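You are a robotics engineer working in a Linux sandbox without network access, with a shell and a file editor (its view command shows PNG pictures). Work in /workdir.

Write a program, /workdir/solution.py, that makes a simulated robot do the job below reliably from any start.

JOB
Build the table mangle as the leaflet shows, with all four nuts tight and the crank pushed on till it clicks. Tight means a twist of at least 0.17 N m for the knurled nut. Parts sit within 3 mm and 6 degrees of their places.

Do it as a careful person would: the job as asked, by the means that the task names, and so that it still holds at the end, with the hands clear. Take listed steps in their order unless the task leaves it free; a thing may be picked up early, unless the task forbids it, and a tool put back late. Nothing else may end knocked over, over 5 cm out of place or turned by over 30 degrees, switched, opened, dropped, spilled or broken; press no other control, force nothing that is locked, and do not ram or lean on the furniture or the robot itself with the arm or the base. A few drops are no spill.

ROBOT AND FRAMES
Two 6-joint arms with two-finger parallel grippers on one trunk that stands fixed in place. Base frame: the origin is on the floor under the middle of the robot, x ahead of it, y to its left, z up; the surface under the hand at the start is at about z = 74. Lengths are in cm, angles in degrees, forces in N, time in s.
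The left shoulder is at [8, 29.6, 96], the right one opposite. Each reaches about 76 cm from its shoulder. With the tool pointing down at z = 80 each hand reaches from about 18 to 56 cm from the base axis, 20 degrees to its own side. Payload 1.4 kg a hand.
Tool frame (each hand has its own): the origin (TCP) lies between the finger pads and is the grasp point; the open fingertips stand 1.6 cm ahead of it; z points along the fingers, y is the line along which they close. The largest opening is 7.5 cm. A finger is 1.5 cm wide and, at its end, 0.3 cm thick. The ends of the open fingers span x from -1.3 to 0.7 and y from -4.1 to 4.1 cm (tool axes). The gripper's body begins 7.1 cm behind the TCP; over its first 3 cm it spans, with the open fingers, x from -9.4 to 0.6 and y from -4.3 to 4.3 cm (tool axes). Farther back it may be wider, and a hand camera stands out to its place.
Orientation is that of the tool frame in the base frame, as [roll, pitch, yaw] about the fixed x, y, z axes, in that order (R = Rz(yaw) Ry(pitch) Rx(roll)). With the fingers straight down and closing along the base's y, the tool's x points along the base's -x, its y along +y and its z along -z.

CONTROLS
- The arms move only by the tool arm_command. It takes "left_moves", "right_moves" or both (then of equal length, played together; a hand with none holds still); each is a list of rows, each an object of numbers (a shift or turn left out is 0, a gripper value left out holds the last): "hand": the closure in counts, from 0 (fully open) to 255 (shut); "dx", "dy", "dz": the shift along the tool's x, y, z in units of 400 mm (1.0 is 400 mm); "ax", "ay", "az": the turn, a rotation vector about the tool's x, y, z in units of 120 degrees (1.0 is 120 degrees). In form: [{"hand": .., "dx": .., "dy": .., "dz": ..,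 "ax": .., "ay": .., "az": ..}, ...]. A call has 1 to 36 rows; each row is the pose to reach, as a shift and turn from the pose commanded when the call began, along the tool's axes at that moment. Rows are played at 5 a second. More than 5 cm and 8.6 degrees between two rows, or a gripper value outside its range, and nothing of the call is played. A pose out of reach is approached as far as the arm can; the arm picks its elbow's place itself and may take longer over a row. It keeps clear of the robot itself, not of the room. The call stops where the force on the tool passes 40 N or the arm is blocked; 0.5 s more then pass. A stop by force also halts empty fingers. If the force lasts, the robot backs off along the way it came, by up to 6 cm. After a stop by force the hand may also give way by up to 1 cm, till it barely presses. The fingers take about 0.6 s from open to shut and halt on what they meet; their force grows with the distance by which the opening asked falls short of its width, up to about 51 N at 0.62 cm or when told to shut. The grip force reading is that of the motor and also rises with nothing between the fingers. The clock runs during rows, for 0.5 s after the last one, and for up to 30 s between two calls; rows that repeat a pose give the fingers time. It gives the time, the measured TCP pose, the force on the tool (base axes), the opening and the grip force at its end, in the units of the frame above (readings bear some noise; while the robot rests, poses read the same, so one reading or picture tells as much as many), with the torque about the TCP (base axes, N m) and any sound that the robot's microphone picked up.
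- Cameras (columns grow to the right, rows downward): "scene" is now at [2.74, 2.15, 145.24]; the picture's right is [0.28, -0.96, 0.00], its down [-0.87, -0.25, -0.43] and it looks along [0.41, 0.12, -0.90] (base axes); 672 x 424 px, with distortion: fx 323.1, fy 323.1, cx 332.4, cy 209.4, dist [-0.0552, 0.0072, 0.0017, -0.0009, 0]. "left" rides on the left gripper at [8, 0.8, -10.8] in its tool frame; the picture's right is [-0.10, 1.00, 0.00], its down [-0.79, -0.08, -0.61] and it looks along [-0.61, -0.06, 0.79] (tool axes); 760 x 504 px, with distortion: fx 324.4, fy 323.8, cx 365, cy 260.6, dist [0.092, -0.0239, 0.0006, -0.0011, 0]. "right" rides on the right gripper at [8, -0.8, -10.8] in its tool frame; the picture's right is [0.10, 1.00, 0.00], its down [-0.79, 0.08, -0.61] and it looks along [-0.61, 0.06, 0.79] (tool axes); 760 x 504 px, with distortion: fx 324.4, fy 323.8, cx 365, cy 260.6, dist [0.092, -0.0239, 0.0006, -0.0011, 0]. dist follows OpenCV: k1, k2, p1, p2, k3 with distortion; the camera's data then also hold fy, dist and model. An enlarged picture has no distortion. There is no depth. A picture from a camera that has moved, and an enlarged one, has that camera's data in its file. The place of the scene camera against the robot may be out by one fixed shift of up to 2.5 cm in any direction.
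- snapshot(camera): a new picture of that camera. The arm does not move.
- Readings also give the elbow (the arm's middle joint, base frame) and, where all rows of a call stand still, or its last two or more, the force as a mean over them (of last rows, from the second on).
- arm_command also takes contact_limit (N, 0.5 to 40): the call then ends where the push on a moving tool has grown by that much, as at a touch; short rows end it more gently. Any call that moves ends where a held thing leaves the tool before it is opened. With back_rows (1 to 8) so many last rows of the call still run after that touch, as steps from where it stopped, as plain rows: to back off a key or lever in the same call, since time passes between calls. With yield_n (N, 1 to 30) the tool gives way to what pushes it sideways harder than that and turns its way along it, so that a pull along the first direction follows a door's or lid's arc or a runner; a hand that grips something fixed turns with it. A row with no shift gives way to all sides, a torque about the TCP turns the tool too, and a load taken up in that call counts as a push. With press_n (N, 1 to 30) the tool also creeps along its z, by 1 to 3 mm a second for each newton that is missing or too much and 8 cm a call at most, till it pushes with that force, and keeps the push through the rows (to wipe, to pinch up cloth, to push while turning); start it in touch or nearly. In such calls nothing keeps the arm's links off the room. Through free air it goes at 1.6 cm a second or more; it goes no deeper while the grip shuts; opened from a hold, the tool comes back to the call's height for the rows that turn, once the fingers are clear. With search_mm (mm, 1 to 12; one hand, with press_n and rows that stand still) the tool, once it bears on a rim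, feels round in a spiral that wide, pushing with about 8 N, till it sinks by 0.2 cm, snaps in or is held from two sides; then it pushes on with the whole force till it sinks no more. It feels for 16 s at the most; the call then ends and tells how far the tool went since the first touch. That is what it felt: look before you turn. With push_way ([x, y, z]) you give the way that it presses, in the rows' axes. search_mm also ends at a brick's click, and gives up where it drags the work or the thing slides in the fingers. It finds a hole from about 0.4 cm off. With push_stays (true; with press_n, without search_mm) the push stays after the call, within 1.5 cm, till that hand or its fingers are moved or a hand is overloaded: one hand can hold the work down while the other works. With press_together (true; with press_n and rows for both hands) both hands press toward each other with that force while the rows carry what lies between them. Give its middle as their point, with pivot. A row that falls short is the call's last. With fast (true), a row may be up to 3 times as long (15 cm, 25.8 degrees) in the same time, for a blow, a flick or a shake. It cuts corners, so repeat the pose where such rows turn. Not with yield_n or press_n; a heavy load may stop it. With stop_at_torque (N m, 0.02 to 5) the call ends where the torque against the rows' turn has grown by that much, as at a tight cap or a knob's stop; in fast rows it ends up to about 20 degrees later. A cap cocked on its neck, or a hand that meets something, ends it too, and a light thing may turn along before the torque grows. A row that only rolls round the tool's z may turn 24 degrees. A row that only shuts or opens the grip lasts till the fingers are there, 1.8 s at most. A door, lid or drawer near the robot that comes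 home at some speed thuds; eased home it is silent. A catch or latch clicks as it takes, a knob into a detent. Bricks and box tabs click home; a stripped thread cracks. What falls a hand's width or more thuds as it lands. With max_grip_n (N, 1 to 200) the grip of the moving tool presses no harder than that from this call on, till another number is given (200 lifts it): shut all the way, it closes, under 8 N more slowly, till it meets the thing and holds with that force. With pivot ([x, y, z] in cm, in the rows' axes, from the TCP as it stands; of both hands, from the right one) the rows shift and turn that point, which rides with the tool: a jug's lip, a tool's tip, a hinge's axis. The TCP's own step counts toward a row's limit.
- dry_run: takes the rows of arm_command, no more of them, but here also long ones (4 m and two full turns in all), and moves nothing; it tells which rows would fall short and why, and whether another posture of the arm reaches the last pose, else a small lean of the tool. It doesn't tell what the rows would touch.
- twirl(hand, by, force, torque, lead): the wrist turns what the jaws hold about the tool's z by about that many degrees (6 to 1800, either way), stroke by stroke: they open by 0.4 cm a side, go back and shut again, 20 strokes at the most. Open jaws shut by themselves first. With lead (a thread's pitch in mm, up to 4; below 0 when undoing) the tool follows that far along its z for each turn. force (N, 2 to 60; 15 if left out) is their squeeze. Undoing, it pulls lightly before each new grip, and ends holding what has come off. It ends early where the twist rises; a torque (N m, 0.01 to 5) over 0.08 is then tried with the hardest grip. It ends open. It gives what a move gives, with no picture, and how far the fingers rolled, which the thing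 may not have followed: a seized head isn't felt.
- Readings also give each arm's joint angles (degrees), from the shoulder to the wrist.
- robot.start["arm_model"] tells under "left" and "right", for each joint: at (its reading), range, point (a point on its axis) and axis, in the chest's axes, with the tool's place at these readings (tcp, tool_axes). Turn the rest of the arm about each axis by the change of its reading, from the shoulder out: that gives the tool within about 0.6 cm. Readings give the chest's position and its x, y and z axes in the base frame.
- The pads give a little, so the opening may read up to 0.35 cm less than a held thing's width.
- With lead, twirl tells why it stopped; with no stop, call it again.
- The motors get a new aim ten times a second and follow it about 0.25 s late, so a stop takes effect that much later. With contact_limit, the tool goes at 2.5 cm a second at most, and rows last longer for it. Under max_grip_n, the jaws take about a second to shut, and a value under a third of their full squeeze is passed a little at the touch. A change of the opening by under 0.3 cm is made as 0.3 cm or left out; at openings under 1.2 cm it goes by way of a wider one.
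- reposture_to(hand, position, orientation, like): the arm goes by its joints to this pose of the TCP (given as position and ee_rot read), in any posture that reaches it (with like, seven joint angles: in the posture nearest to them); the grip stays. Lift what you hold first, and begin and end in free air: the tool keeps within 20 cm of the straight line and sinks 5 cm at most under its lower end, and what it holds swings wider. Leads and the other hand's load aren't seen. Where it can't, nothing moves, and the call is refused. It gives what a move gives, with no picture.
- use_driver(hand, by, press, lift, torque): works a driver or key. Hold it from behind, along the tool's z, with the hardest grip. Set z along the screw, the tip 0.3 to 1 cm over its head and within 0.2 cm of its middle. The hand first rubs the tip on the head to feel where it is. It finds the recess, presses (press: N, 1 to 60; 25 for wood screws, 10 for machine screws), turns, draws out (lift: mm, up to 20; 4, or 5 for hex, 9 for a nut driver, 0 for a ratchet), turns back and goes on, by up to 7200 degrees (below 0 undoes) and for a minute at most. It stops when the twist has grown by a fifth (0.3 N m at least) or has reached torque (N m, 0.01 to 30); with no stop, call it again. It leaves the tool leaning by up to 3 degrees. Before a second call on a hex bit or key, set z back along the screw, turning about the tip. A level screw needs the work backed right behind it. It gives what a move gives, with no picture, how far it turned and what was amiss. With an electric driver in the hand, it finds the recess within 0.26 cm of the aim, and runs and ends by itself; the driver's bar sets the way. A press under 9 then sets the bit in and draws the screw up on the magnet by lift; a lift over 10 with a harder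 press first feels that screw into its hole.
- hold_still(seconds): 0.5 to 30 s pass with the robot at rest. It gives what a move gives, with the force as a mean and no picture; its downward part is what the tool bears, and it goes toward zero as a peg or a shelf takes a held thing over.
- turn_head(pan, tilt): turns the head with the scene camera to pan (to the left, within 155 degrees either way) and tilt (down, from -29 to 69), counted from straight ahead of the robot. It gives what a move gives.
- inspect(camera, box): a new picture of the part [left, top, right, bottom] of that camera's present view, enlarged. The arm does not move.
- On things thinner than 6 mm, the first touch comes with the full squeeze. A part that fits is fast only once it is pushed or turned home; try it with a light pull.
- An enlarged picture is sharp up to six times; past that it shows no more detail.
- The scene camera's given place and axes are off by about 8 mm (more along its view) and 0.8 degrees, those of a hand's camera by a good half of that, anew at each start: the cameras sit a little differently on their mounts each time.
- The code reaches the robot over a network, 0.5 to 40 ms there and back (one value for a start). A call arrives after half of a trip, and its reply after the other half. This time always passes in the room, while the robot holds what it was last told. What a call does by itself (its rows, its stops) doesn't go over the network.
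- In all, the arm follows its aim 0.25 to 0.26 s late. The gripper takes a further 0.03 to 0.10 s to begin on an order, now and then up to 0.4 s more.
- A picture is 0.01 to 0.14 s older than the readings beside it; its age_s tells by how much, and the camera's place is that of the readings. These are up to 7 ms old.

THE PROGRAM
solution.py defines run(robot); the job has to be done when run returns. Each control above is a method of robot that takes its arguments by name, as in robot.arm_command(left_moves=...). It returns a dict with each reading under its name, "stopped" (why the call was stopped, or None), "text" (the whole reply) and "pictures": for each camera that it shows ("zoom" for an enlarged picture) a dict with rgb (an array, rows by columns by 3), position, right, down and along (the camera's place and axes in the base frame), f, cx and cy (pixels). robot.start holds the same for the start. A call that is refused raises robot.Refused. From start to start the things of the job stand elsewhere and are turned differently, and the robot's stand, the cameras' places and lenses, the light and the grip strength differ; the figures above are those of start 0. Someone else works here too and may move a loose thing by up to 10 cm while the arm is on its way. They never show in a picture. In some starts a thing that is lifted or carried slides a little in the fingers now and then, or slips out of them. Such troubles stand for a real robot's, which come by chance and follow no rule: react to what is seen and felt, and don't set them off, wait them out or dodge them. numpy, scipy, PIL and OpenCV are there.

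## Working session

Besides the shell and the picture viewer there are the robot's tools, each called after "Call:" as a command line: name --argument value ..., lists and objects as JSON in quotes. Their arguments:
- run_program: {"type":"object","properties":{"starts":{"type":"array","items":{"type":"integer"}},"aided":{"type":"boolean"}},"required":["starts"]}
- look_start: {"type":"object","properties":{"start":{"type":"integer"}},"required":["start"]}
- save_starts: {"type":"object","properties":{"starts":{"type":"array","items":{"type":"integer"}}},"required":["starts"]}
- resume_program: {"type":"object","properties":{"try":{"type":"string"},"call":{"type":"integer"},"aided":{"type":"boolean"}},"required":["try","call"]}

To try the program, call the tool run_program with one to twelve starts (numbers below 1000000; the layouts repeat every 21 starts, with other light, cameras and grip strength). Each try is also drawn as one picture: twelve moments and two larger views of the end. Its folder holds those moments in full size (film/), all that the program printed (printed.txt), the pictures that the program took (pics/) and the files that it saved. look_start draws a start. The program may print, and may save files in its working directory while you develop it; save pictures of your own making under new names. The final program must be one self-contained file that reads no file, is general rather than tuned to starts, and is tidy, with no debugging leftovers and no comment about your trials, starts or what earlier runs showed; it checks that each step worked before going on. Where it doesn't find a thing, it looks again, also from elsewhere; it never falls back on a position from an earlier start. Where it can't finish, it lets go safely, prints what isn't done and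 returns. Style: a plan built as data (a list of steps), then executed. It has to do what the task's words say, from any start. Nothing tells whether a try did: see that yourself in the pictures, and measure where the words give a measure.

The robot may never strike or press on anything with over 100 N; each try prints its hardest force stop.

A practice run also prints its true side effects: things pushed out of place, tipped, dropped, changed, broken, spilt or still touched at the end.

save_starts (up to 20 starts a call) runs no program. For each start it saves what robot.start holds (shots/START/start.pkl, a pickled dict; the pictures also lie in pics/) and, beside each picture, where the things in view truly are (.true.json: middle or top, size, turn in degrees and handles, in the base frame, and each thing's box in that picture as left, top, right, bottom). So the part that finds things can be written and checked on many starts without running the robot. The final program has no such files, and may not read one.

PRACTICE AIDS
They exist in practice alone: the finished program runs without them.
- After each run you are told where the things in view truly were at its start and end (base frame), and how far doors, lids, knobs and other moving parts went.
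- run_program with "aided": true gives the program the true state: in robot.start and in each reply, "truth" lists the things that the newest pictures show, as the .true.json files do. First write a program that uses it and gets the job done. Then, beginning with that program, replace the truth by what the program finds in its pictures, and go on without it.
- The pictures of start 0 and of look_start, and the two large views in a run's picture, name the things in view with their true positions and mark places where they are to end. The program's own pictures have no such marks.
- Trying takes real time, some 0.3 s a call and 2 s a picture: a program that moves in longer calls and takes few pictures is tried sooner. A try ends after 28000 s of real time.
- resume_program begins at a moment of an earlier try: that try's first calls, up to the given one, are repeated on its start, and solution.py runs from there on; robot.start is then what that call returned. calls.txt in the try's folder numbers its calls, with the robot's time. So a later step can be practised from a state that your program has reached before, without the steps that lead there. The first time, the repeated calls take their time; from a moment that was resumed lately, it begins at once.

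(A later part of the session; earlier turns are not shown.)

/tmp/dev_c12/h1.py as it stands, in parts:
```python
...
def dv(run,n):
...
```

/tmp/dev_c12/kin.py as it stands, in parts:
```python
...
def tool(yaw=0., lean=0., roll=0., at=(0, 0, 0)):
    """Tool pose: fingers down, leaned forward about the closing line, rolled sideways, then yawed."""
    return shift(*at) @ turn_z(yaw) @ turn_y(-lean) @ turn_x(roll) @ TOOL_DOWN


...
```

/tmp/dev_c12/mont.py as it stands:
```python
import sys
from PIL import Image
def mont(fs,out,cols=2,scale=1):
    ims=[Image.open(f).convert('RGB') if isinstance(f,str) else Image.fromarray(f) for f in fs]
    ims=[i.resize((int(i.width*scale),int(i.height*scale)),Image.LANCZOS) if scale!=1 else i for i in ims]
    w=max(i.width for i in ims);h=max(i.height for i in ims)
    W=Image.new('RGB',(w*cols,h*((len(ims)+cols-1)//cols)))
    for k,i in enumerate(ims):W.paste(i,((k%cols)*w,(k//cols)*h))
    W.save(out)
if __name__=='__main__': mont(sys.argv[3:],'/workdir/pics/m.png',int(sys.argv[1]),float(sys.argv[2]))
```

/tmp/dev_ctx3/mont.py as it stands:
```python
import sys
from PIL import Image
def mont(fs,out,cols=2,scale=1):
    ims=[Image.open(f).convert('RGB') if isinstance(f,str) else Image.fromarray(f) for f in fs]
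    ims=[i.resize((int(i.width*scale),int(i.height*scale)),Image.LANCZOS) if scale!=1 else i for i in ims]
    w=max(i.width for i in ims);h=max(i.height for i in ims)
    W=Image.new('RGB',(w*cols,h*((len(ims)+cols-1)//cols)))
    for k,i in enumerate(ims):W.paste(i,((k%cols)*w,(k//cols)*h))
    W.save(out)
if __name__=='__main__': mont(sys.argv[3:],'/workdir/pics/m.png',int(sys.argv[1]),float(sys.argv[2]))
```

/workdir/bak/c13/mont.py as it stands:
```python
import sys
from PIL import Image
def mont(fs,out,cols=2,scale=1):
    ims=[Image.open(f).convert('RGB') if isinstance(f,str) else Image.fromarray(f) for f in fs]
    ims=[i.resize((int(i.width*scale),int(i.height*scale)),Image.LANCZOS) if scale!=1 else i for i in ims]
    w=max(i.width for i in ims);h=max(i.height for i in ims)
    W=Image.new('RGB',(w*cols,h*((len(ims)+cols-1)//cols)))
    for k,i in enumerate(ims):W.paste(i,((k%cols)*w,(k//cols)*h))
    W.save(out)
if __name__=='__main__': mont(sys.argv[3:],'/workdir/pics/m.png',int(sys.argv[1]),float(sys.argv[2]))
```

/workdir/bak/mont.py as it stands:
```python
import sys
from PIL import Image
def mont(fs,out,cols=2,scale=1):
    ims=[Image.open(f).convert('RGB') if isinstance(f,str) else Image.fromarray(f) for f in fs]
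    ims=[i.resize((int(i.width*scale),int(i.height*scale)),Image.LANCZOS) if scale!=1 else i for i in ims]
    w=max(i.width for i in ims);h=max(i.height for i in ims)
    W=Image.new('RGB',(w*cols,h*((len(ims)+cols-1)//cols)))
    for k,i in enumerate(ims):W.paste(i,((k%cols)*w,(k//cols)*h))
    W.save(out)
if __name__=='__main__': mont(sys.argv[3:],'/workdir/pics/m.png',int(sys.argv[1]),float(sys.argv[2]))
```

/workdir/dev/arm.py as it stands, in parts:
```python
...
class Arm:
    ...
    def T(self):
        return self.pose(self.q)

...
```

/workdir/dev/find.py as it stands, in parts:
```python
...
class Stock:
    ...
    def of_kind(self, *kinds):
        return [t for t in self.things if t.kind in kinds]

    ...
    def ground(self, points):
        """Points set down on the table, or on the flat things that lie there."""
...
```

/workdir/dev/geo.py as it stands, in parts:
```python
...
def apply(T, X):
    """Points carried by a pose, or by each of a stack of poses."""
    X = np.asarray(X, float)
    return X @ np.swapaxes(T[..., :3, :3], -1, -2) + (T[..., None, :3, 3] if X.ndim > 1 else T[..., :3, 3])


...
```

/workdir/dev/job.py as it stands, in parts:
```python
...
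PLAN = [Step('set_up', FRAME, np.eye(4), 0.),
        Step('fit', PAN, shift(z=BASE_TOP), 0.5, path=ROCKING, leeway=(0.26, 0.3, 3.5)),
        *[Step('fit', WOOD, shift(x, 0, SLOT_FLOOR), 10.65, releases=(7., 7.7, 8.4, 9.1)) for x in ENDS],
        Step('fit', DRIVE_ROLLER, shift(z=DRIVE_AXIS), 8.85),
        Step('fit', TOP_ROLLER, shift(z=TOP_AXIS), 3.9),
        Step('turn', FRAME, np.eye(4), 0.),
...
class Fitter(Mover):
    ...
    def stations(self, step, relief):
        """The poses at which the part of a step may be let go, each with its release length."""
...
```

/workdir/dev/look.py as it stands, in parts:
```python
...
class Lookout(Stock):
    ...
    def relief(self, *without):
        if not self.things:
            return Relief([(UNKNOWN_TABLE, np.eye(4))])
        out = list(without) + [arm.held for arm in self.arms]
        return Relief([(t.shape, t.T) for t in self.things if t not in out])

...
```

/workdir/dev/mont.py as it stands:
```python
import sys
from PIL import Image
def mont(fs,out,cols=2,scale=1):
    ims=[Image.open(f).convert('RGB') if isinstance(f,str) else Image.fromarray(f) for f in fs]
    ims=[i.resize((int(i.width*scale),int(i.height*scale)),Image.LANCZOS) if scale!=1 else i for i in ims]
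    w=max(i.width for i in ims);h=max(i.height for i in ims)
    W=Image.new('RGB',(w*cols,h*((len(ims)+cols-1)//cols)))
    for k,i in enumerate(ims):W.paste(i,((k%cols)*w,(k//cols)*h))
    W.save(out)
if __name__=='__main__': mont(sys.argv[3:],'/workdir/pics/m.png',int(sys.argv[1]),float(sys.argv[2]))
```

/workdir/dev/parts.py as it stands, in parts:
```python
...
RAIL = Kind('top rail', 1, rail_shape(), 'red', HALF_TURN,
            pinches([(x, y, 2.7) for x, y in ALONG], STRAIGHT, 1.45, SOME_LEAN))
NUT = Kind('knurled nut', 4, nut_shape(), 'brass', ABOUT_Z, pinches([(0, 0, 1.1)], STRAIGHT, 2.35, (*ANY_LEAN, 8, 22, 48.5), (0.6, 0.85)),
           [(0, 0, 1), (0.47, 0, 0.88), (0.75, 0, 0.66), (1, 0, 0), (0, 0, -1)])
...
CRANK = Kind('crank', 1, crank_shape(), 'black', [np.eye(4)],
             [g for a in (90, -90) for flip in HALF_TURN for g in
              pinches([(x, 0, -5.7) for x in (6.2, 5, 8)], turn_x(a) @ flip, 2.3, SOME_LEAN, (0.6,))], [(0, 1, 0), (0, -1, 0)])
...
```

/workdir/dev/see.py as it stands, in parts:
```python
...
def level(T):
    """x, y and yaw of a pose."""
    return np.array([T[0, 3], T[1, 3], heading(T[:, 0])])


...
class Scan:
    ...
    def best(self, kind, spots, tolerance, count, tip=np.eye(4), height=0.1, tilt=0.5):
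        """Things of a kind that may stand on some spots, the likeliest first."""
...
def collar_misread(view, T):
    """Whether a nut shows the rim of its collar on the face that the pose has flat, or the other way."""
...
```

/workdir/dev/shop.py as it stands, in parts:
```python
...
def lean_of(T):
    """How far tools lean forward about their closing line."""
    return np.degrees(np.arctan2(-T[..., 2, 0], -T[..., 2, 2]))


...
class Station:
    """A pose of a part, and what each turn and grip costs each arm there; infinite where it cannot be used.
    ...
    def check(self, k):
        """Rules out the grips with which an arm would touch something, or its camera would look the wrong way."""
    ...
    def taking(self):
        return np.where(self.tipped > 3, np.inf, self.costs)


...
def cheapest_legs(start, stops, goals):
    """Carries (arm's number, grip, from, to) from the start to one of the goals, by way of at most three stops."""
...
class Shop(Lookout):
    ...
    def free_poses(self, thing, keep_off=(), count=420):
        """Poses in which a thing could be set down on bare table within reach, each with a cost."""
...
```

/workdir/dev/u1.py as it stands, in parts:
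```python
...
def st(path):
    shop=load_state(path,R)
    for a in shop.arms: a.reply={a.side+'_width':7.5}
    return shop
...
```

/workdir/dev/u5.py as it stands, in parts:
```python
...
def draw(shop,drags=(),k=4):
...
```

```bash
cd /workdir; W=140 ./L 047_start42 1191 1460 ' (sided|room|rest|side|missing|frame|lower|stroke|nut|twists|collar|align|ERR) [^n]' | grep -v -E 'ERR|align| stroke | nut [.-]| twists' | head -75;  W=140 ./L 047_start42 1436 1454 ' (sided|room|rest|side|missing|frame) '|head -24;  W=140 ./L 047_start42 1522 1560 ' (sided|room|rest|side|missing|frame) '
```

```text
c1191 STATE 15 t=2212 real=3853
c1191 STEP 16 fit nut
c1224 in? [-.14 .23 .26 .49 .96 .12]
c1245 REPLY arm_command {} t: 2295.9 | stops so far: 3, the hardest at 44 N | stopped in row 4 (left hand): the held thing left the tool; th
c1245 TROUBLE the left arm was stopped: stopped in row 4 (left hand): the held thing left the tool; the commanded pose is now the measured o
c1248 small knu .55
c1261 nudged [-1.21 -4.44 -.65] [1.00 1.20 -.90]
c1265 small knu .51
c1265 TROUBLE no grip is to be had on the nut
c1273 nudged [3.91 2.30 .07] [-1.00 -.50 1.00]
c1277 small knu .81
c1277 TROUBLE no grip is to be had on the nut
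c1277 legs feed board 1 .69 right leans .07 0 [39.43 -12.14 74.58] [39.00 -35.00 74.00]
c1281 refine feed board .86 [.05 .06 -.10] .11 #389
c1281 confirm feed board .87 .74
c1284 refine feed board .87 [-.02 .02 -.03] .13 #390
c1286 gripped feed board 4.74 50.90 [.01 -.08 -.04 -.34 .22 .05]
c1290 held feed board .83 [-.01 0 .07 0 .09 -.12] #391
c1293 TROUBLE no grip is to be had on the nut
c1312 STATE 16 t=2458 real=4179
c1312 STEP 17 tighten nut
c1357 in? [.12 -.01 -.09 -.09 .47 .08]
c1361 stud -.22 [2.10 0 9.80]
c1367 verify .69 (-.01 .05 .61)
c1420 REPLY arm_command {'max_grip_n': 25.0, 'stop_at_torque': .18} t: 2749.7 | stops so far: 3, the hardest at 44 N | stopped in row 16 (le
c1436 STATE 17 t=2767 real=4693
c1436 STEP 18 fit nut
c1444 nudged [.08 9.15 -.01] [-.60 -1.50 .80]
c1448 small knu .37
c1448 TROUBLE no grip is to be had on the nut
c1452 TROUBLE no grip is to be had on the nut
c1452 TROUBLE no grip is to be had on the nut
c1452 TROUBLE no grip is to be had on the nut
c1452 TROUBLE no grip is to be had on the nut
c1452 TROUBLE no grip is to be had on the nut
c1452 TROUBLE no grip is to be had on the nut
c1452 TROUBLE no grip is to be had on the nut
c1452 FAILED 18 no grip is to be had on the nut
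c1454 STATE 18 t=2839 real=4833
c1454 STEP 19 tighten nut
c1454 TROUBLE no grip is to be had on the nut
c1454 TROUBLE no grip is to be had on the nut
c1454 TROUBLE no grip is to be had on the nut
c1454 TROUBLE no grip is to be had on the nut
c1454 TROUBLE no grip is to be had on the nut
c1454 TROUBLE no grip is to be had on the nut
c1454 TROUBLE no grip is to be had on the nut
c1454 TROUBLE no grip is to be had on the nut
c1454 TROUBLE no grip is to be had on the nut
c1454 FAILED 19 no grip is to be had on the nut
c1456 STATE 19 t=2870 real=4940
c1456 STEP 20 fit feed board
c1456 legs feed board 1 4.82 right leans 25.00 24.94 [39.00 -35.00 74.60] [42.29 12.49 82.86]
c1459 refine feed board .85 [-.01 -.02 -.11] .13 #428
c1459 confirm feed board .85 .68
c1436 STATE 17 t=2767 real=4693
c1436 STEP 18 fit nut
c1436 nudge nut .50 left [0 8.00 0] [-.03 -2.49 .95] [-.13 -.14 -.98]
c1440 refine nut .67 [-.18 0 -.01] .19 #425
c1440 collar False .68
c1440 confirm nut .68 .93 knurled nut .69 .03
c1440 collar False .69
c1444 nudged [.08 9.15 -.01] [-.60 -1.50 .80]
c1448 small knu .37
c1448 TROUBLE no grip is to be had on the nut
c1448 legs nut 1 .94 left leans -13.11 14.88 [31.12 49.52 75.04] [44.46 28.31 94.55]
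c1452 refine nut .44 [.10 -.05 -.02] .17 #427
c1452 collar True .34
c1452 confirm nut .40 1.00 knurled nut .34 .92
c1452 collar True .40
c1452 TROUBLE the nut lies the other way round
c1452 TROUBLE no grip is to be had on the nut
c1452 TROUBLE no grip is to be had on the nut
c1452 TROUBLE no grip is to be had on the nut
c1452 TROUBLE no grip is to be had on the nut
c1452 TROUBLE no grip is to be had on the nut
c1452 TROUBLE no grip is to be had on the nut
c1452 TROUBLE no grip is to be had on the nut
c1452 FAILED 18 no grip is to be had on the nut
c1522 STATE 21 t=2967 real=5095
c1522 STEP 22 fit crank
c1522 legs crank 2 21.22 left leans 40.08 40 [65.66 54.32 75.29] [50.83 -1.33 75.28]
c1528 refine crank .63 [1.32 -.87 .19] .68 #474
c1528 confirm crank .67 1.00
c1531 refine crank .20 [.04 .06 .14] .40 #475
c1532 TROUBLE the crank has been moved
c1547 small
c1547 legs crank 2 25.17 left leans 40.07 40 [65.61 54.27 75.35] [50.83 -1.33 75.28]
c1552 refine crank .64 [1.22 -.77 .15] .34 #477
c1552 confirm crank .67 1.00
c1556 refine crank .17 [.02 -.07 -.04] .37 #478
c1557 TROUBLE the crank has been moved
```

```bash
cd /workdir; W=130 ./L 047_start42 1222 1312 ' (sided|room|rest|side|missing|frame|collar|lower) ' | grep -E 'wiggle|legs|nudge |confirm|TROUBLE|held|ERR' | head -40; cd dev; export PYTHONPATH=.:$PYTHONPATH; rm -f ../pics/m.png; python3 mont.py 3 0.45 ../runs/047_start42/dbg/{425,426,427,474,475,478}.jpg; ls ../runs/047_start42 | head -30 | tr '\n' ' '; cat u1.py | head -40
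```

```text
c1223 held nut .69 [-.18 -.02 .13 .07 8.82 .01] #377
c1224   ERR nut [-.17 -.09 -.42] tilt 1.09 [0, 8, 0]
c1225 wiggle nut [-.07 .58 .04 1.14 -.17 .81] [-3.00 2.50 .70]
c1226 wiggle nut [.04 -1.11 .04 -.36 .12 -.13] [1.90 -2.20 1.90]
c1227 TROUBLE the nut has missed its pin
c1232 held nut .76 [-.18 0 .11 .01 8.22 0] #380
c1235 legs nut 1 1.42 left leans 15.00 14.94 [30 44.00 74.80] [48.55 24.09 94.81]
c1238 confirm nut .81 1.00 knurled nut .81 .01
c1245 REPLY arm_command {} t: 2295.9 | stops so far: 3, the hardest at 44 N | stopped in row 4 (left hand): the held thing left th
c1245 TROUBLE the left arm was stopped: stopped in row 4 (left hand): the held thing left the tool; the commanded pose is now the 
c1248 legs nut 1 .93 left leans 13.09 -14.95 [29.69 45.78 75.04] [48.55 24.09 94.81]
c1252 confirm nut .57 .94 knurled nut .75 3.06
c1252 TROUBLE the nut lies otherwise than it seemed
c1252 nudge nut .67 right [-1.04 -3.86 0] [.63 3.02 1.93] [-.03 -.03 -1.00]
c1257 confirm nut .73 1.00 knurled nut .53 1.70
c1265 TROUBLE no grip is to be had on the nut
c1265 nudge nut .45 left [3.46 2.00 0] [-2.05 -1.00 1.02] [.16 .15 -.98]
c1269 confirm nut .79 1.00 knurled nut .45 3.04
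c1277 TROUBLE no grip is to be had on the nut
c1277 legs feed board 1 .69 right leans .07 0 [39.43 -12.14 74.58] [39.00 -35.00 74.00]
c1281 confirm feed board .87 .74
c1290 held feed board .83 [-.01 0 .07 0 .09 -.12] #391
c1293 TROUBLE no grip is to be had on the nut
c1293 legs nut 1 6.08 left leans 20.41 48.44 [35.48 -17.87 75.04] [48.55 24.09 94.81]
c1300 confirm nut .33 1.00 knurled nut .44 2.07
c1300 TROUBLE the nut lies otherwise than it seemed
c1300 legs nut 1 2.87 left leans 33.65 -14.95 [35.87 -18.51 75.06] [48.55 24.09 94.81]
c1303 confirm nut .62 1.00 knurled nut .47 .41
c1303 TROUBLE the nut lies the other way round
c1303 legs nut 2 18.50 right leans -26.34 15.00 [35.57 -18.11 75.04] [40 -14.80 75.17]
c1310 confirm nut .28 1.00 knurled nut .63 1.73
c1310 TROUBLE the nut lies otherwise than it seemed
c1312 legs nut 2 15.35 right leans 45.00 -45.00 [35.79 -17.75 75.17] [42.00 -10 74.00]
calls.txt dbg film film.png log.txt pics printed.txt rec.pkl solution.py state_0.pkl state_1.pkl state_10.pkl state_11.pkl state_12.pkl state_13.pkl state_14.pkl state_15.pkl state_16.pkl state_17.pkl state_18.pkl state_19.pkl state_2.pkl state_20.pkl state_21.pkl state_22.pkl state_23.pkl state_24.pkl state_25.pkl state_3.pkl state_4.pkl import builtins
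from h1 import *
class R: start={}
def st(path):
    shop=load_state(path,R)
    for a in shop.arms: a.reply={a.side+'_width':7.5}
    return shop
def rec(run):
    return pickle.load(open('/workdir/runs/'+run+'/rec.pkl','rb'))
def why(arm,q,relief,opening=7.5,margin=0.):
    T,balls=arm.pose(q),chain(arm.side,q)[1];_,fp,bp=hand(opening)
    def sl(X,r,ab=None): return float((X[...,2]-(r if ab is None else ab)-relief.under(X,r)).min())
    mine=np.concatenate([balls,apply(T,HAND_BALLS)],-2)
    return dict(f=sl(apply(T,fp),.1+margin),b=sl(balls,4.2+min(margin,1)),h=sl(apply(T,bp),.35+margin+min(margin,.25),.3+margin),lim=np.minimum(q-RANGES[:,0],RANGES[:,1]-q).min(),shy=np.linalg.norm(mine[:,None]-arm.other.balls(),axis=-1).min())
```

View /workdir/pics/m.png

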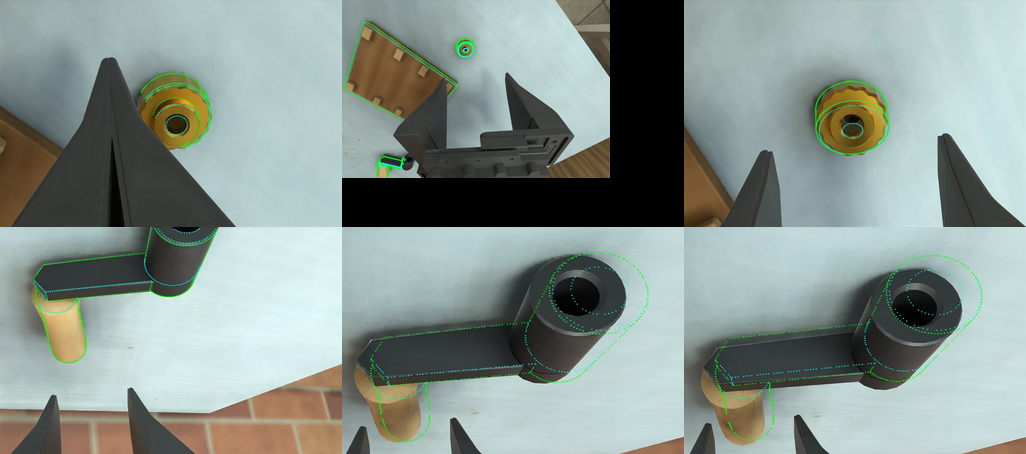

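```bash
cd /workdir/dev; export PYTHONPATH=.:$PYTHONPATH; grep -h wiggle ../runs/047_start*/log.txt | sed 's/knurled //' | awk '{gsub(/\[/,""); v=$5; if(NR%2){a=v}else{printf "%s %s %s; ", substr($3,1,1), a, v}}'; echo; cat > v1.py <<'E'
from u1 import *
import time
shop=st('/workdir/runs/047_start42/state_18.pkl')
step=PLAN[18]
things=[t for t in shop.of_kind(NUT) if t.place is None]
for t in things: print(t.centre, t.T[:3,2])
t0=time.time()
goals=list(shop.stations(step, shop.relief(*things)))
for g in goals:
    for k in (0,1): g.check(k); print('goal',k,np.isfinite(g.costs[k]).sum(), np.unique(np.nonzero(np.isfinite(g.costs[k]))[1]))
s=Station(NUT,things[0].T,shop.arms,shop.relief(things[0]))
for k in (0,1): s.check(k); print('start',k,np.unique(np.nonzero(np.isfinite(s.taking()[k]))[1]))
fp=shop.free_poses(things[0]); print(len(fp), np.unique(np.round([T[2,2] for c,T in fp],2),return_counts=True))
stops=[Station(NUT,T,shop.arms,s.relief,cost=c) for c,T in fp]
for z in (1,0,-1):
    gs=set()
    for S in stops:
        if abs(S.T[2,2]-z)<.1: gs|=set(np.nonzero(np.isfinite(S.costs))[2].tolist())
    gt=set()
    for S in stops:
        if abs(S.T[2,2]-z)<.1: gt|=set(np.nonzero(np.isfinite(S.taking()))[2].tolist())
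    print(z,sorted(gs),sorted(gt))
print([ (i,int(round(lean_of(g)))) for i,g in enumerate(NUT.grips)])
print(cheapest_legs(s,stops,goals)[1], time.time()-t0)
E
python3 v1.py
```

```text
s 0.27 -0.60; s 0.22 -0.55; n 0.00 -0.47; n 0.25 -0.39; n 0.58 -1.11; n 0.14 -0.44; s 0.44 -0.18; s 0.46 -0.43; n 0.38 -0.29; n 0.28 -0.25; n 0.07 -0.30; n 0.10 -0.27; s 0.19 -0.46; s 0.43 -0.12; n 0.43 -0.35; n 0.30 -0.29; n 0.29 -0.10; n 0.39 -0.03; s 0.39 -0.51; s 0.43 -0.38; n 0.34 -0.20; n 1.25 -1.10; n 0.36 -0.21; n 0.35 -0.31; n 0.27 -0.34; s 0.34 -0.62; s 0.28 -0.46; n 0.28 -0.42; n 0.28 -0.27; n 0.30 -0.40; n 0.27 -0.45; s 0.54 -0.30; s 0.46 -0.37; n 0.40 -0.30; n 0.38 -0.32; n 0.37 -0.27; n 0.13 -0.17; s 0.33 -0.34; n 0.16 -0.35; n 0.17 -0.21; n 0.36 -0.39; n 0.15 -0.20; Traceback (most recent call last):
  File "/workdir/dev/v1.py", line 3, in <module>
    shop=st('/workdir/runs/047_start42/state_18.pkl')
  File "/workdir/dev/u1.py", line 5, in st
    shop=load_state(path,R)
  File "/workdir/dev/devtools.py", line 62, in load_state
    DEV['calls'],shop=U(open('/workdir/runs/'+path,'rb')).load();shop.__class__=Fitter;DEV['shop']=shop
                        ~~~~^^^^^^^^^^^^^^^^^^^^^^^^^^^^
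FileNotFoundError: [Errno 2] No such file or directory: '/workdir/runs//workdir/runs/047_start42/state_18.pkl'
```

```bash
cd /workdir/dev; export PYTHONPATH=.:$PYTHONPATH; sed -i "s#/workdir/runs/047#047#" v1.py; python3 v1.py
```

```text
[31.21 49.47 75.02] [-0.15 -0.45 -0.88]
goal 0 215 [16 17 18 19 20 21 22 23 24 25 26 27 28 29 48 49 50 51 52 53]
goal 1 0 []
start 0 [3]
start 1 []
420 (array([-1.,  0.,  1.]), array([ 30, 360,  30]))
1 [16, 17, 18, 19, 20, 21, 22, 23, 24, 25, 26, 27, 28, 29, 30, 31, 48, 49, 50, 51, 52, 53] [18, 19, 20, 21, 22, 23, 24, 25, 26, 27, 28, 29, 48, 49, 50, 51, 52, 53]
0 [4, 5, 6, 7, 8, 9, 10, 11, 12, 13, 14, 15, 16, 17, 18, 19, 28, 29, 30, 31, 32, 33, 34, 35, 36, 37, 38, 39, 40, 41, 42, 43, 52, 53] [6, 7, 8, 9, 10, 11, 12, 13, 14, 15, 16, 17, 30, 31, 32, 33, 34, 35, 36, 37, 38, 39, 40, 41]
-1 [0, 1, 2, 3, 4, 5, 6, 7, 40, 41, 42, 43, 44, 45, 46, 47] [0, 1, 2, 3, 4, 5, 42, 43, 44, 45, 46, 47]
[(0, -165), (1, -165), (2, -150), (3, -150), (4, -135), (5, -135), (6, -120), (7, -120), (8, -105), (9, -105), (10, -90), (11, -90), (12, -75), (13, -75), (14, -60), (15, -60), (16, -45), (17, -45), (18, -30), (19, -30), (20, -15), (21, -15), (22, 0), (23, 0), (24, 15), (25, 15), (26, 30), (27, 30), (28, 45), (29, 45), (30, 60), (31, 60), (32, 75), (33, 75), (34, 90), (35, 90), (36, 105), (37, 105), (38, 120), (39, 120), (40, 135), (41, 135), (42, 150), (43, 150), (44, 165), (45, 165), (46, 180), (47, 180), (48, 8), (49, 8), (50, 22), (51, 22), (52, 48), (53, 48)]
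inf 5.43267035484314
```

```bash
cd /workdir/dev; export PYTHONPATH=.:$PYTHONPATH; grep -n "def dv" -A12 h1.py devtools.py | head -30; cat > v2.py <<'E'
from u1 import *
shop=st('047_start42/state_18.pkl')
r=dv('047_start42',427); view=r[0] if isinstance(r,tuple) else r
thing=[t for t in shop.of_kind(NUT) if t.place is None][0]
scan=shop.scan(view,thing.centre,shop.left.tint,thing,detail=28)
steps=np.arange(-1,1.01,.2)
spots=shop.ground(thing.centre+np.array([(a,b,0) for a in steps for b in steps])); print(np.unique(spots[:,2]))
for n in (4,12):
  print(n)
  for t in scan.best(NUT,spots,.2,n,height=.01,tilt=.3): print(round(t.score,2), t.T[:3,2], t.centre, collar_misread(view,t.T))
E
python3 v2.py 2>&1 | grep -v collar
```

```text
h1.py:3:def dv(run,n):
h1.py-4-    d='/workdir/runs/'+run;m=pickle.load(open(d+'/dbg/%03d.pkl'%n,'rb'))
h1.py-5-    js=[(f,json.load(open(f))) for f in sorted(glob.glob(d+'/pics/*_zoom.json'))]
h1.py-6-    ref=cv2.imread(d+'/dbg/%03d.jpg'%n).astype(float)
h1.py-7-    c=[(np.abs(cv2.imread(f[:-4]+'png')-ref).mean(),f,j) for f,j in js if abs(j['f']-m['f'])<.6 and abs(j['cx']-m['c'][0])<.6 and abs(j['cy']-m['c'][1])<.6]
h1.py-8-    _,f,j=min(c,key=lambda x:x[0]);v=View(dict(j,rgb=cv2.imread(f[:-4]+'png')[...,::-1]),m['T'])
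h1.py-9-    v.tool,v.items,v.width,v.file=m['tool'],m['items'],m['width'],f
h1.py-10-    if v.tool is not None: v.cover=[(hand(v.width)[0],v.tool,.12)]
h1.py-11-    return v
h1.py-12-if __name__=='__main__':
h1.py-13-  out=[]
h1.py-14-  for run,n in [('037_start33',170),('037_start30',56),('037_start37',28),('037_start33',172),('037_start33',190),('037_start30',52)]:
h1.py-15-    v=dv(run,n);tool_=next(t for t in (pickle.load(open('/workdir/runs/%s/dbg/%03d.pkl'%(run,k),'rb'))['tool'] for k in range(n,0,-1)) if t is not None)
[74.]
4
0.48 [-0.  0.  1.] [31.27 49.6  74.8 ] True
0.48 [0.23 0.41 0.88] [31.24 49.42 75.04] True
0.42 [-0.36  0.3   0.88] [31.39 49.43 75.04] True
0.36 [ 0.46 -0.1   0.88] [31.23 49.53 75.04] True
12
0.7 [ 0. -0. -1.] [31.31 49.71 74.8 ] False
0.52 [-0.43 -0.18  0.88] [31.47 49.56 75.04] True
0.48 [-0.  0.  1.] [31.27 49.6  74.8 ] True
0.48 [0.23 0.41 0.88] [31.24 49.42 75.04] True
0.42 [-0.26 -0.7   0.66] [31.35 49.68 75.06] True
0.42 [-0.36  0.3   0.88] [31.39 49.43 75.04] True
0.41 [-0.74 -0.15  0.66] [31.46 49.54 75.06] True
0.41 [ 0.25 -0.4   0.88] [31.27 49.6  75.04] True
0.4 [ 0.64 -0.4   0.66] [31.12 49.63 75.06] True
0.36 [-0.66  0.35  0.66] [31.39 49.48 75.06] True
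0.36 [ 0.46 -0.1   0.88] [31.23 49.53 75.04] True
0.32 [ 0.27 -0.7   0.66] [31.13 49.72 75.06] True
```

```bash
cd /workdir; grep -E 'STEP|TROUBLE' runs/047_start60/log.txt | awk '/STEP (10|11) /{on=1} /STEP 12 /{on=0} on' | cut -c1-70 | head -16; a=$(grep 'STEP 10 ' runs/047_start60/log.txt | cut -d' ' -f1 | tr -d c); W=130 ./L 047_start60 $a $((a+50)) ' (sided|room|rest|side|frame|collar|lower) ' | head -32; grep -E 'TROUBLE' runs/047_start60/log.txt | cut -d' ' -f3-12 | sort | uniq -c
```

```text
c547 STEP 10 fit spring
c556 TROUBLE the spring lies otherwise than it seemed
c567 TROUBLE the spring is no longer where it was
c589 TROUBLE the spring lies otherwise than it seemed
c603 TROUBLE the spring is no longer where it was
c626 TROUBLE the spring lies otherwise than it seemed
c637 TROUBLE the spring is no longer where it was
c657 TROUBLE the spring lies otherwise than it seemed
c669 TROUBLE the spring is no longer where it was
c691 TROUBLE the spring lies otherwise than it seemed
c693 STEP 11 fit top rail
c693 TROUBLE no grip is to be had on the top rail
c693 TROUBLE no grip is to be had on the top rail
c547 STATE 9 t=974 real=1748
c547 STEP 10 fit spring
c547 legs spring 1 7.12 left leans 45.00 44.86 [30.35 -27.33 76.25] [45.51 23.78 90.49]
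c556 refine spring .44 [.05 -.03 0] .02 #184
c556 confirm spring .24 1.00 spring .30 3.44
c556 TROUBLE the spring lies otherwise than it seemed
c557 legs spring 2 21.85 right leans -30 60 [31.30 -28.42 75.83] [27.00 17.00 74.00]
c564 refine spring .19 [-.36 .51 0] .01 #185
c564 confirm spring .03 .91 spring .07 1.49
c567 small spr .09 spr .07 spr 0
c567 missing spring #186
c567 TROUBLE the spring is no longer where it was
c584 small spr .44 spr .09 spr .08
c584 missing #187
c584 legs spring 1 7.12 left leans 45.00 44.86 [30.36 -27.34 76.25] [45.51 23.78 90.49]
c589 refine spring .44 [.04 -.06 0] .02 #188
c589 confirm spring .24 1.00 spring .32 3.25
c589 TROUBLE the spring lies otherwise than it seemed
c590 legs spring 2 21.94 right leans -30 60 [31.16 -28.15 75.83] [27.00 21.00 74.00]
      1 no grip is to be had on the crank
      1 no grip is to be had on the knurled nut
      2 no grip is to be had on the top rail
      2 the crank does not go in
      2 the crank is no longer where it was
      4 the knurled nut is out of reach
      1 the knurled nut lies otherwise than it seemed
      1 the knurled nut lies the other way round
      4 the spring is no longer where it was
      5 the spring lies otherwise than it seemed
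```

```bash
cd /workdir/dev; export PYTHONPATH=.:$PYTHONPATH; rm -f ../pics/m.png; python3 mont.py 2 0.55 ../runs/047_start60/dbg/{184,185}.jpg; grep -h 'confirm spring' ../runs/04[67]_start*/log.txt | awk '{printf "%s/%s/%s ", $4,$7,$8}'; echo; grep -h 'refine spring' ../runs/04[67]_start*/log.txt | awk '{printf "%s ", $4}'
```

```text
0.30/0.33/0.04 0.28/0.30/2.66 0.37/0.33/0.29 0.33/0.36/0.17 0.29/0.29/2.56 0.43/0.43/0.01 0.45/0.48/0.02 0.41/0.41/0.01 0.38/0.40/2.60 0.51/0.50/0.04 0.42/0.45/0.03 0.39/0.40/0.01 0.43/0.45/0.03 0.31/0.32/0.03 0.23/0.32/2.64 0.16/0.40/2.62 0.27/0.33/2.64 0.16/0.39/2.62 0.31/0.33/2.51 0.25/0.21/0.26 0.39/0.45/2.60 0.38/0.40/2.60 0.09/0.33/2.09 0.56/0.56/0.01 0.43/0.44/0.03 0.00// 0.00// 0.25/0.28/0.05 0.41/0.45/0.06 0.49/0.50/0.02 0.30/0.35/0.43 0.36/0.36/0.01 0.41/0.43/0.06 0.38/0.44/0.08 0.25/0.28/0.07 0.38/0.40/0.04 0.48/0.47/0.01 0.37/0.40/0.06 0.24/0.25/0.02 0.31/0.32/0.02 0.41/0.42/0.02 0.34/0.37/0.07 0.24/0.30/3.44 0.03/0.07/1.49 0.24/0.32/3.25 0.05/0.10/2.32 0.23/0.32/3.51 0.03// 0.23/0.32/3.53 0.03/0.22/2.33 0.24/0.32/3.55 
0.48 0.46 0.56 0.54 0.43 0.33 0.39 0.35 0.50 0.49 0.52 0.51 0.52 0.44 0.56 0.49 0.46 0.43 0.51 0.45 0.48 0.38 0.48 0.47 0.51 0.49 0.39 0.35 0.30 0.27 0.35 0.29 0.40 0.42 0.31 0.28 0.43 0.38 0.43 0.17 0.57 0.50 0.57 0.54 0.43 0.26 0.04 0.44 0.45 0.43 0.54 0.56 0.38 0.55 0.53 0.48 0.45 0.41 0.52 0.46 0.46 0.40 0.45 0.46 0.51 0.40 0.41 0.37 0.52 0.49 0.55 0.53 0.52 0.50 0.47 0.67 0.42 0.53 0.48 0.42 0.51 0.59 0.44 0.19 0.44 0.18 0.45 0.25 0.44 0.19 0.45 
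```

View /workdir/pics/m.png

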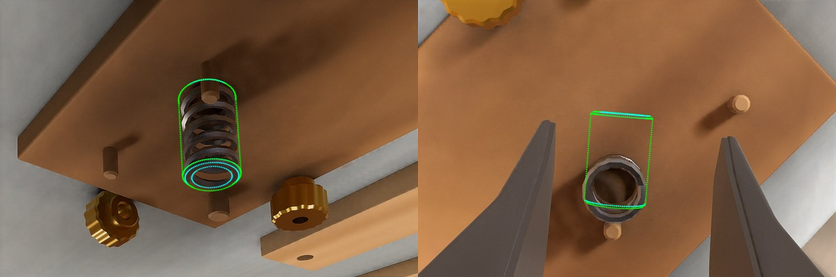

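```bash
cd /workdir; a=$(grep 'STEP 22 ' runs/047_start44/log.txt | cut -d' ' -f1 | tr -d c); W=140 ./L 047_start44 $a $((a+60)) ' (sided|room|rest|side|frame|collar|lower) ' | head -24; grep -E 'crank end|STEP [067] |way \[' runs/047_start44/log.txt | cut -c1-120 | head -12; a=$(grep 'STEP 11 ' runs/047_start48/log.txt | cut -d' ' -f1 | tr -d c); W=140 ./L 047_start48 $a $((a+40)) ' (sided|room|rest|side|frame|collar|lower) ' | head -8; grep -E 'legs top rail|nudge top|way \[' runs/047_start48/log.txt | cut -c1-140 | head; cat dev/u5.py
```

```text
c1651 STATE 21 t=3123 real=5039
c1651 STEP 22 fit crank
c1651 nudge crank 5.09 left [-12.12 7.00 0] [.04 -5.08 1.01] [.67 .18 -.73]
c1657 refine crank .56 [-.28 .05 .15] 1.12 #487
c1657 confirm crank .64 1.00
c1661 nudged [-14.04 7.96 -.81] [1.70 1.90 -.20]
c1662 TROUBLE no grip is to be had on the crank
c1675 small
c1675 missing #488
c1675 nudge crank 4.80 left [3.62 -13.52 0] [-4.17 -.01 .01] [.51 .54 -.66]
c1679 refine crank .53 [-.20 -.25 .06] 1.03 #489
c1679 confirm crank .27 .99
c1679 TROUBLE the crank is no longer where it was
c1692 small
c1692 missing #490
c1692 nudge crank 4.82 left [3.62 -13.52 0] [-3.95 .34 .93] [.70 .33 -.63]
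c1696 refine crank .66 [-.41 -.01 -.03] 1.00 #491
c1696 confirm crank .68 1.00
c1700 nudged [4.18 -15.17 -.65] [2.90 1.00 -.30]
c1701 TROUBLE no grip is to be had on the crank
c111 STEP 0 set_up frame
c111 way [(6, -120, 14), (2, 180, 14), (0, 165, 10), (4, -30, 4)] ['top rail', 'feed board']
c129 way [(6, -120, 14), (2, 180, 14), (0, 165, 10), (4, -30, 4)] ['top rail']
c149 way [(6, -120, 14), (2, 180, 14), (0, 165, 10), (4, -30, 4)] []
c149 way [(6, -105, 16), (0, 165, 22), (6, -90, 2)] ['brass bearing']
c164 way [(6, -105, 16), (0, 165, 22), (6, -90, 2)] []
c164 way [(4, -105, 18), (2, 150, 8), (2, 180, 10), (0, 180, 6)] []
c203 way [(2, 165, 12), (0, 180, 8)] []
c235 way [(0, 180, 10)] []
c264 way [(0, -135, 2)] []
c285 way [(2, 0, 2)] []
c304 way [(2, -14, 2)] []
c743 STATE 10 t=1349 real=2270
c743 STEP 11 fit top rail
c743 TROUBLE the top rail is out of reach
c759 small
c759 missing #233
c759 TROUBLE the top rail is out of reach
c769 small
c769 missing #234
c125 way [(6, -120, 12), (0, 165, 20), (6, -45, 2)] ['brass bearing']
c143 way [(6, -120, 12), (0, 165, 20), (6, -45, 2)] []
c175 way [(2, 180, 20), (2, -165, 2)] []
c216 way [(2, -75, 2), (6, 180, 2)] []
c237 way [(6, -120, 2), (2, -14, 2)] []
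c258 way [(0, -59, 2)] []
c279 way [(6, -45, 2)] []
c291 way [(2, -149, 2)] []
c312 way [(4, -165, 2)] []
c333 way [(5, 0, 2)] []
from u1 import *
def draw(shop,drags=(),k=4):
    img=np.full((150*k,110*k,3),255,np.uint8)
    P=lambda X:np.round(np.c_[(X[:,0]+10)*k,(100-X[:,1])*k]).astype(np.int32)
    cv2.polylines(img,[P(shop.outline)],True,(0,0,0))
    for so in ROBOT_BODY.solids: cv2.fillConvexPoly(img,cv2.convexHull(P(so.corners)),(150,150,150))
    for t in sorted(shop.things,key=lambda t:t.kind not in FIXTURES):
        for so in t.shape.solids: cv2.fillConvexPoly(img,cv2.convexHull(P(apply(t.T,so.corners))),(0,0,200) if t.kind is FRAME else (60,120,160) if t.kind in FIXTURES else (0,130,0))
    for d in drags:
        p=apply(d.poses[-1],np.c_[FOOTPRINT.real,FOOTPRINT.imag,0*FOOTPRINT.real]);cv2.polylines(img,[cv2.convexHull(P(p))],True,(255,0,0))
    return img
if __name__=='__main__':
    import move
    out=[]
    for p in ('046_start35/state_map.pkl','046_start35/state_0.pkl','046_start35/state_5.pkl'):
        shop=st(p);d,th=shop.frame_ways([],[],0.3);print([(int(x.hold),int(np.angle(x.step,deg=True)),2*len(x.poses)-2) for x in d],[x.kind.name for x in th],level(d[-1].poses[-1]) if d else None)
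        out.append(draw(shop,d))
    cv2.imwrite('../pics/m.png',np.hstack(out))
```

```bash
cd /workdir; grep -E 'nudge|crank.*TROUBLE|TROUBLE.*crank' runs/047_start44/log.txt | awk 'substr($1,2)+0>1700' | grep -v 'no grip' | cut -c1-110 | head -16; grep 'crank end' runs/047_start44/log.txt; cd dev; export PYTHONPATH=.:$PYTHONPATH; cat > v3.py <<'E'
from u5 import *
out=[]
for p in ('047_start44/state_21.pkl','047_start44/state_22.pkl','047_start48/state_map.pkl','047_start48/state_10.pkl'):
    shop=st(p); out.append(draw(shop,k=3))
    for t in shop.of_kind(CRANK if '44' in p else RAIL): print(p,level(t.T),t.centre)
cv2.imwrite('../pics/m.png',np.hstack(out))
E
python3 v3.py
```

```text
c1714 nudge crank 4.93 left [3.62 -13.52 0.00] [-4.16 -0.60 0.17] [0.59 0.43 -0.68]
c1723 nudged [4.13 -15.28 -0.18] [0.30 -0.40 -1.00]
c1737 nudge crank 4.93 left [3.62 -13.52 0.00] [-4.36 -0.12 0.33] [0.57 0.47 -0.67]
c1745 nudged [4.17 -15.52 -0.38] [1.20 1.00 -1.10]
c1759 nudge crank 5.04 left [3.62 -13.52 0.00] [-4.11 -1.24 0.22] [0.54 0.50 -0.68]
c1767 nudged [4.17 -15.23 -0.19] [-1.70 -0.30 0.10]
c1781 nudge crank 4.99 left [3.62 -13.52 0.00] [-4.36 -0.07 0.26] [0.60 0.49 -0.63]
c1789 nudged [4.12 -15.22 -0.37] [1.50 2.20 -0.70]
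c1803 nudge crank 4.93 left [3.62 -13.52 0.00] [-4.09 -0.52 0.31] [0.43 0.61 -0.67]
c1811 nudged [4.33 -15.04 -0.32] [-6.00 -1.10 2.00]
c1825 nudge crank 4.96 left [3.62 -13.52 0.00] [-4.11 -0.27 0.29] [0.49 0.57 -0.66]
c1833 nudged [4.23 -15.31 -0.18] [3.30 0.40 -0.60]
c1849 nudge crank 5.05 left [3.62 -13.52 0.00] [-4.20 -0.27 0.18] [0.59 0.54 -0.60]
c1857 nudged [4.22 -15.21 -0.03] [-1.80 0.00 1.30]
c1871 nudge crank 5.00 left [3.62 -13.52 0.00] [-3.97 -0.71 0.35] [0.57 0.52 -0.64]
c1879 nudged [4.16 -15.45 -0.11] [-1.10 0.30 -0.50]
c345 crank end [38.47 35.94 90.48] [30.00 2.12 0.17] 1.00
c345 crank end [38.47 35.94 -89.52] [0.36 0.37 1.08] 1.00
c747 crank end [38.78 35.94 -89.64] [0.37 0.37 1.01] 1.00
047_start44/state_21.pkl [61.41 69.92  6.45] [66.42 67.62 75.3 ]
047_start48/state_map.pkl [19.39 24.7  90.92] [19.39 24.7  75.9 ]
047_start48/state_10.pkl [19.39 24.7  90.92] [19.39 24.7  75.9 ]
```

View /workdir/pics/m.png

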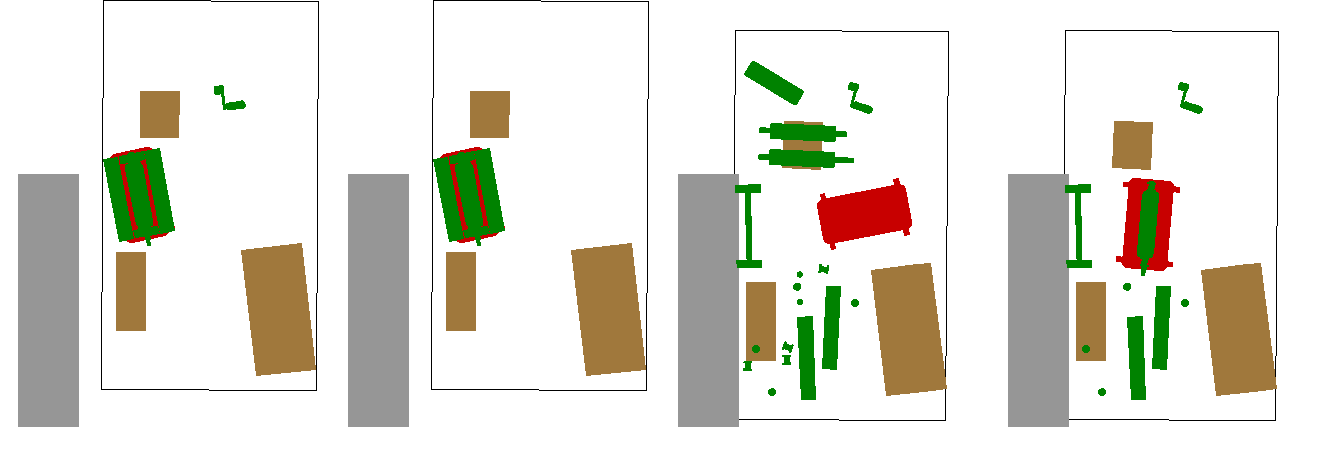

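```bash
cd /workdir; grep -E 'refine crank' runs/047_start44/log.txt | cut -c1-80 | head -6; cd dev; export PYTHONPATH=.:$PYTHONPATH; cat > v4.py <<'E'
from u5 import *
for n in (487,489,491,493,495):
    v=dv('047_start44',n); T=v.items[0][1]; print(n,level(T),apply(T,CRANK.shape.centre),T[:3,2])
E
python3 v4.py; rm -f ../pics/m.png; python3 mont.py 2 0.5 ../runs/047_start44/dbg/{491,493}.jpg; grep -n ROBOT_BODY space.py kin.py geo.py; cat space.py | sed -n 1,75p
```

```text
c1657 refine crank 0.56 [-0.28 0.05 0.15] 1.12 #487
c1679 refine crank 0.53 [-0.20 -0.25 0.06] 1.03 #489
c1696 refine crank 0.66 [-0.41 -0.01 -0.03] 1.00 #491
c1719 refine crank 0.53 [-0.22 -0.33 0.10] 1.31 #493
c1741 refine crank 0.53 [-0.21 -0.32 0.06] 1.35 #495
c1763 refine crank 0.51 [-0.19 -0.28 0.03] 1.23 #497
space.py:6:ROBOT_BODY = Shape([box(-4, 16, -42, 42, 79, 85)] + [cone(2, foot(side)[:2], 4.5, 4.5, 85, 99) for side in SIDES])
space.py:42:        for shape, T in items + [(ROBOT_BODY, np.eye(4)), (ROBOT_NECK, np.eye(4))]:
from parts import *

# ---------------------------------------------------------------- free space

CELL, CORNER, CELLS = 0.2, np.array([-40., -90.]), (720, 1040)
ROBOT_BODY = Shape([box(-4, 16, -42, 42, 79, 85)] + [cone(2, foot(side)[:2], 4.5, 4.5, 85, 99) for side in SIDES])
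ROBOT_NECK = Shape([cone(2, (0, 0), 5, 5, 85, 152)])


def cell_of(X):
    ij = np.round((X[..., :2] - CORNER) / CELL).astype(int)
    return np.clip(ij[..., 0], 0, CELLS[0] - 1), np.clip(ij[..., 1], 0, CELLS[1] - 1)


def stamp(heights, shape, T):
    """Raises a height map to the top of a shape."""
    for solid in shape.solids:
        corners = apply(T, solid.corners)
        (i0, i1), (j0, j1) = cell_of(np.array([corners.min(0) - CELL, corners.max(0) + CELL]))
        x, y = np.ogrid[i0:i1 + 1, j0:j1 + 1]
        top, bottom = np.inf, -np.inf
        for a, b, c, d in solid.planes @ inv(T):
            z = (CELL / 2 * math.hypot(a, b) - d - a * (x * CELL + CORNER[0]) - b * (y * CELL + CORNER[1]))
            if c >= 0:
                top = np.minimum(top, z / max(c, 1e-6))
            else:
                bottom = np.maximum(bottom, z / min(c, -1e-6))
        top = np.where(top >= bottom, np.minimum(top, corners[:, 2].max()), 0)
        heights[i0:i1 + 1, j0:j1 + 1] = np.maximum(heights[i0:i1 + 1, j0:j1 + 1], top)


def disc(radius):
    n = int(radius + 0.5)
    return (np.hypot(*np.ogrid[-n:n + 1, -n:n + 1]) <= radius + 0.3).astype(np.uint8)


class Relief:
    """Height map of the table, the robot's trunk and some shapes."""

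    def __init__(self, items):
        self.heights = np.full(CELLS, TABLE, np.float32)
        for shape, T in items + [(ROBOT_BODY, np.eye(4)), (ROBOT_NECK, np.eye(4))]:
            stamp(self.heights, shape, T)
        self._swollen = {}

    def under(self, X, radius):
        """The greatest height within a radius of each point."""
        pool = 1 if radius < 1.5 else 4
        if radius not in self._swollen:
            heights = self.heights.reshape(CELLS[0] // pool, pool, -1, pool).max((1, 3))
            self._swollen[radius] = cv2.dilate(heights, disc(radius / CELL / pool))
        i, j = cell_of(X)
        return self._swollen[radius][i // pool, j // pool]

    def clear(self, X, radius, above=None):
        """Whether balls about the points (last but one axis) all stay above the relief."""
        return (X[..., 2] - (radius if above is None else above) > self.under(X, radius)).all(-1)


def line_of(a, b, pace):
    """Steps from a to b, both included, none longer than pace in any coordinate."""
    return np.linspace(a, b, max(1, math.ceil(np.max(np.abs(b - a) / pace))) + 1)


def find_route(a, b, free, pace, spread, rng, tries=500):
    """Corners of a short route from a to b along which free holds, or None."""
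    def open_between(p, q):
        steps = line_of(p, q, pace)[1:-1]
        return not len(steps) or (free(steps[::3]).all() and free(steps).all())

    def length(route):
        return np.linalg.norm(np.diff(route, axis=0) / pace, axis=1).sum()

    if open_between(a, b):
        return [a, b]Traceback (most recent call last):
  File "/workdir/dev/v4.py", line 3, in <module>
    v=dv('047_start44',n); T=v.items[0][1]; print(n,level(T),apply(T,CRANK.shape.centre),T[:3,2])
                                                    ~~~~~^^^
  File "/workdir/dev/see.py", line 21, in level
    return np.array([T[0, 3], T[1, 3], heading(T[:, 0])])
                     ~^^^^^^
IndexError: too many indices for array: array is 1-dimensional, but 2 were indexed
```

View /workdir/pics/m.png

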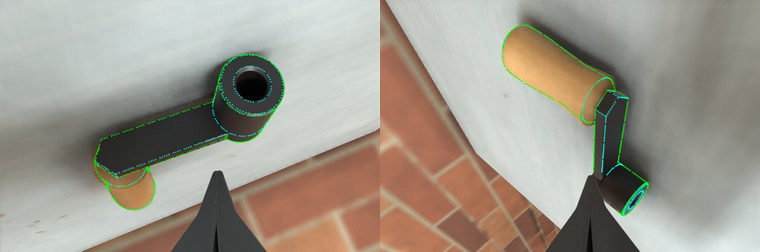

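```bash
cd /workdir/dev; export PYTHONPATH=.:$PYTHONPATH; cat > v4.py <<'E'
from u5 import *
for n in (487,489,491,493,495,497):
    v=dv('047_start44',n); T=np.array(v.items[0]).reshape(4,4) if np.size(v.items[0])==16 else v.items[0]; print(n,level(T),apply(T,CRANK.shape.centre),T[:3,2], v.tool[:3,3])
E
python3 v4.py; grep -h -E 'legs crank|nudge crank' ../runs/04[4-7]_start*/log.txt | wc -l; for d in ../runs/04[4-7]_start*; do echo "$(basename $d) $(grep -m1 -E 'legs crank' $d/log.txt | cut -d' ' -f4-5,10-11) nudges: $(grep ' nudge ' $d/log.txt | cut -d' ' -f3 | sort | uniq -c | tr -s ' \n' ' ')"; done
```

```text
487 [61.13 69.97  7.48] [66.18 67.77 75.49] [-0.13  0.99 -0.01] [66.23 62.61 79.23]
489 [61.3  72.19 -4.68] [65.77 68.97 75.5 ] [ 0.08  1.   -0.  ] [61.88 69.05 78.74]
491 [61.12 72.48 -4.54] [65.61 69.27 75.35] [ 0.08  1.   -0.  ] [61.75 69.51 79.08]
493 [61.83 71.84  0.95] [66.6  69.07 75.48] [-0.02  1.   -0.  ] [62.7  68.64 78.68]
495 [61.83 71.82  1.01] [66.6  69.06 75.46] [-0.02  1.   -0.  ] [62.42 68.98 78.83]
497 [61.81 71.82  1.12] [66.59 69.07 75.45] [-0.02  1.   -0.  ] [62.62 67.85 78.95]
96
044_start22 3 25.23 [61.10 49.75 nudges:  3 crank 1 feed 2 knurled 
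044_start23  nudges:  6 drip 1 drive 
044_start26 3 25.60 [56.42 63.09 nudges:  1 crank 1 feed 
044_start27  nudges:  1 wooden 
044_start28 2 11.37 [51.67 56.08 nudges:  8 knurled 
044_start31 2 16.70 [59.49 52.64 nudges: 
044_start38 2 17.54 [9.06 86.40 nudges:  1 crank 
044_start40 2 10.14 [41.19 67.81 nudges:  1 crank 1 feed 
045_start38  nudges: 
046_start21  nudges:  2 knurled 
046_start24 2 14.65 [48.11 73.86 nudges:  1 crank 2 feed 
046_start25 2 10.87 [51.10 56.85 nudges:  1 crank 
046_start29  nudges: 
046_start34 2 19.68 [60.10 60.83 nudges:  1 feed 
046_start35  nudges: 
046_start36 1 9.70 [41.86 70.35 nudges:  2 crank 
046_start39 2 17.11 [51.96 50.76 nudges:  2 crank 
047_start42 2 21.22 [65.66 54.32 nudges:  3 knurled 
047_start43 2 15.71 [60.62 52.02 nudges:  1 crank 1 feed 
047_start44  nudges:  18 crank 4 drip 
047_start46 2 11.17 [54.80 51.23 nudges:  1 crank 
047_start48 2 20.11 [56.63 67.48 nudges: 
047_start49  nudges: 
047_start56 2 15.25 [60.74 57.46 nudges: 
047_start60 3 26.28 [54.09 54.08 nudges:  3 crank 1 knurled 
```

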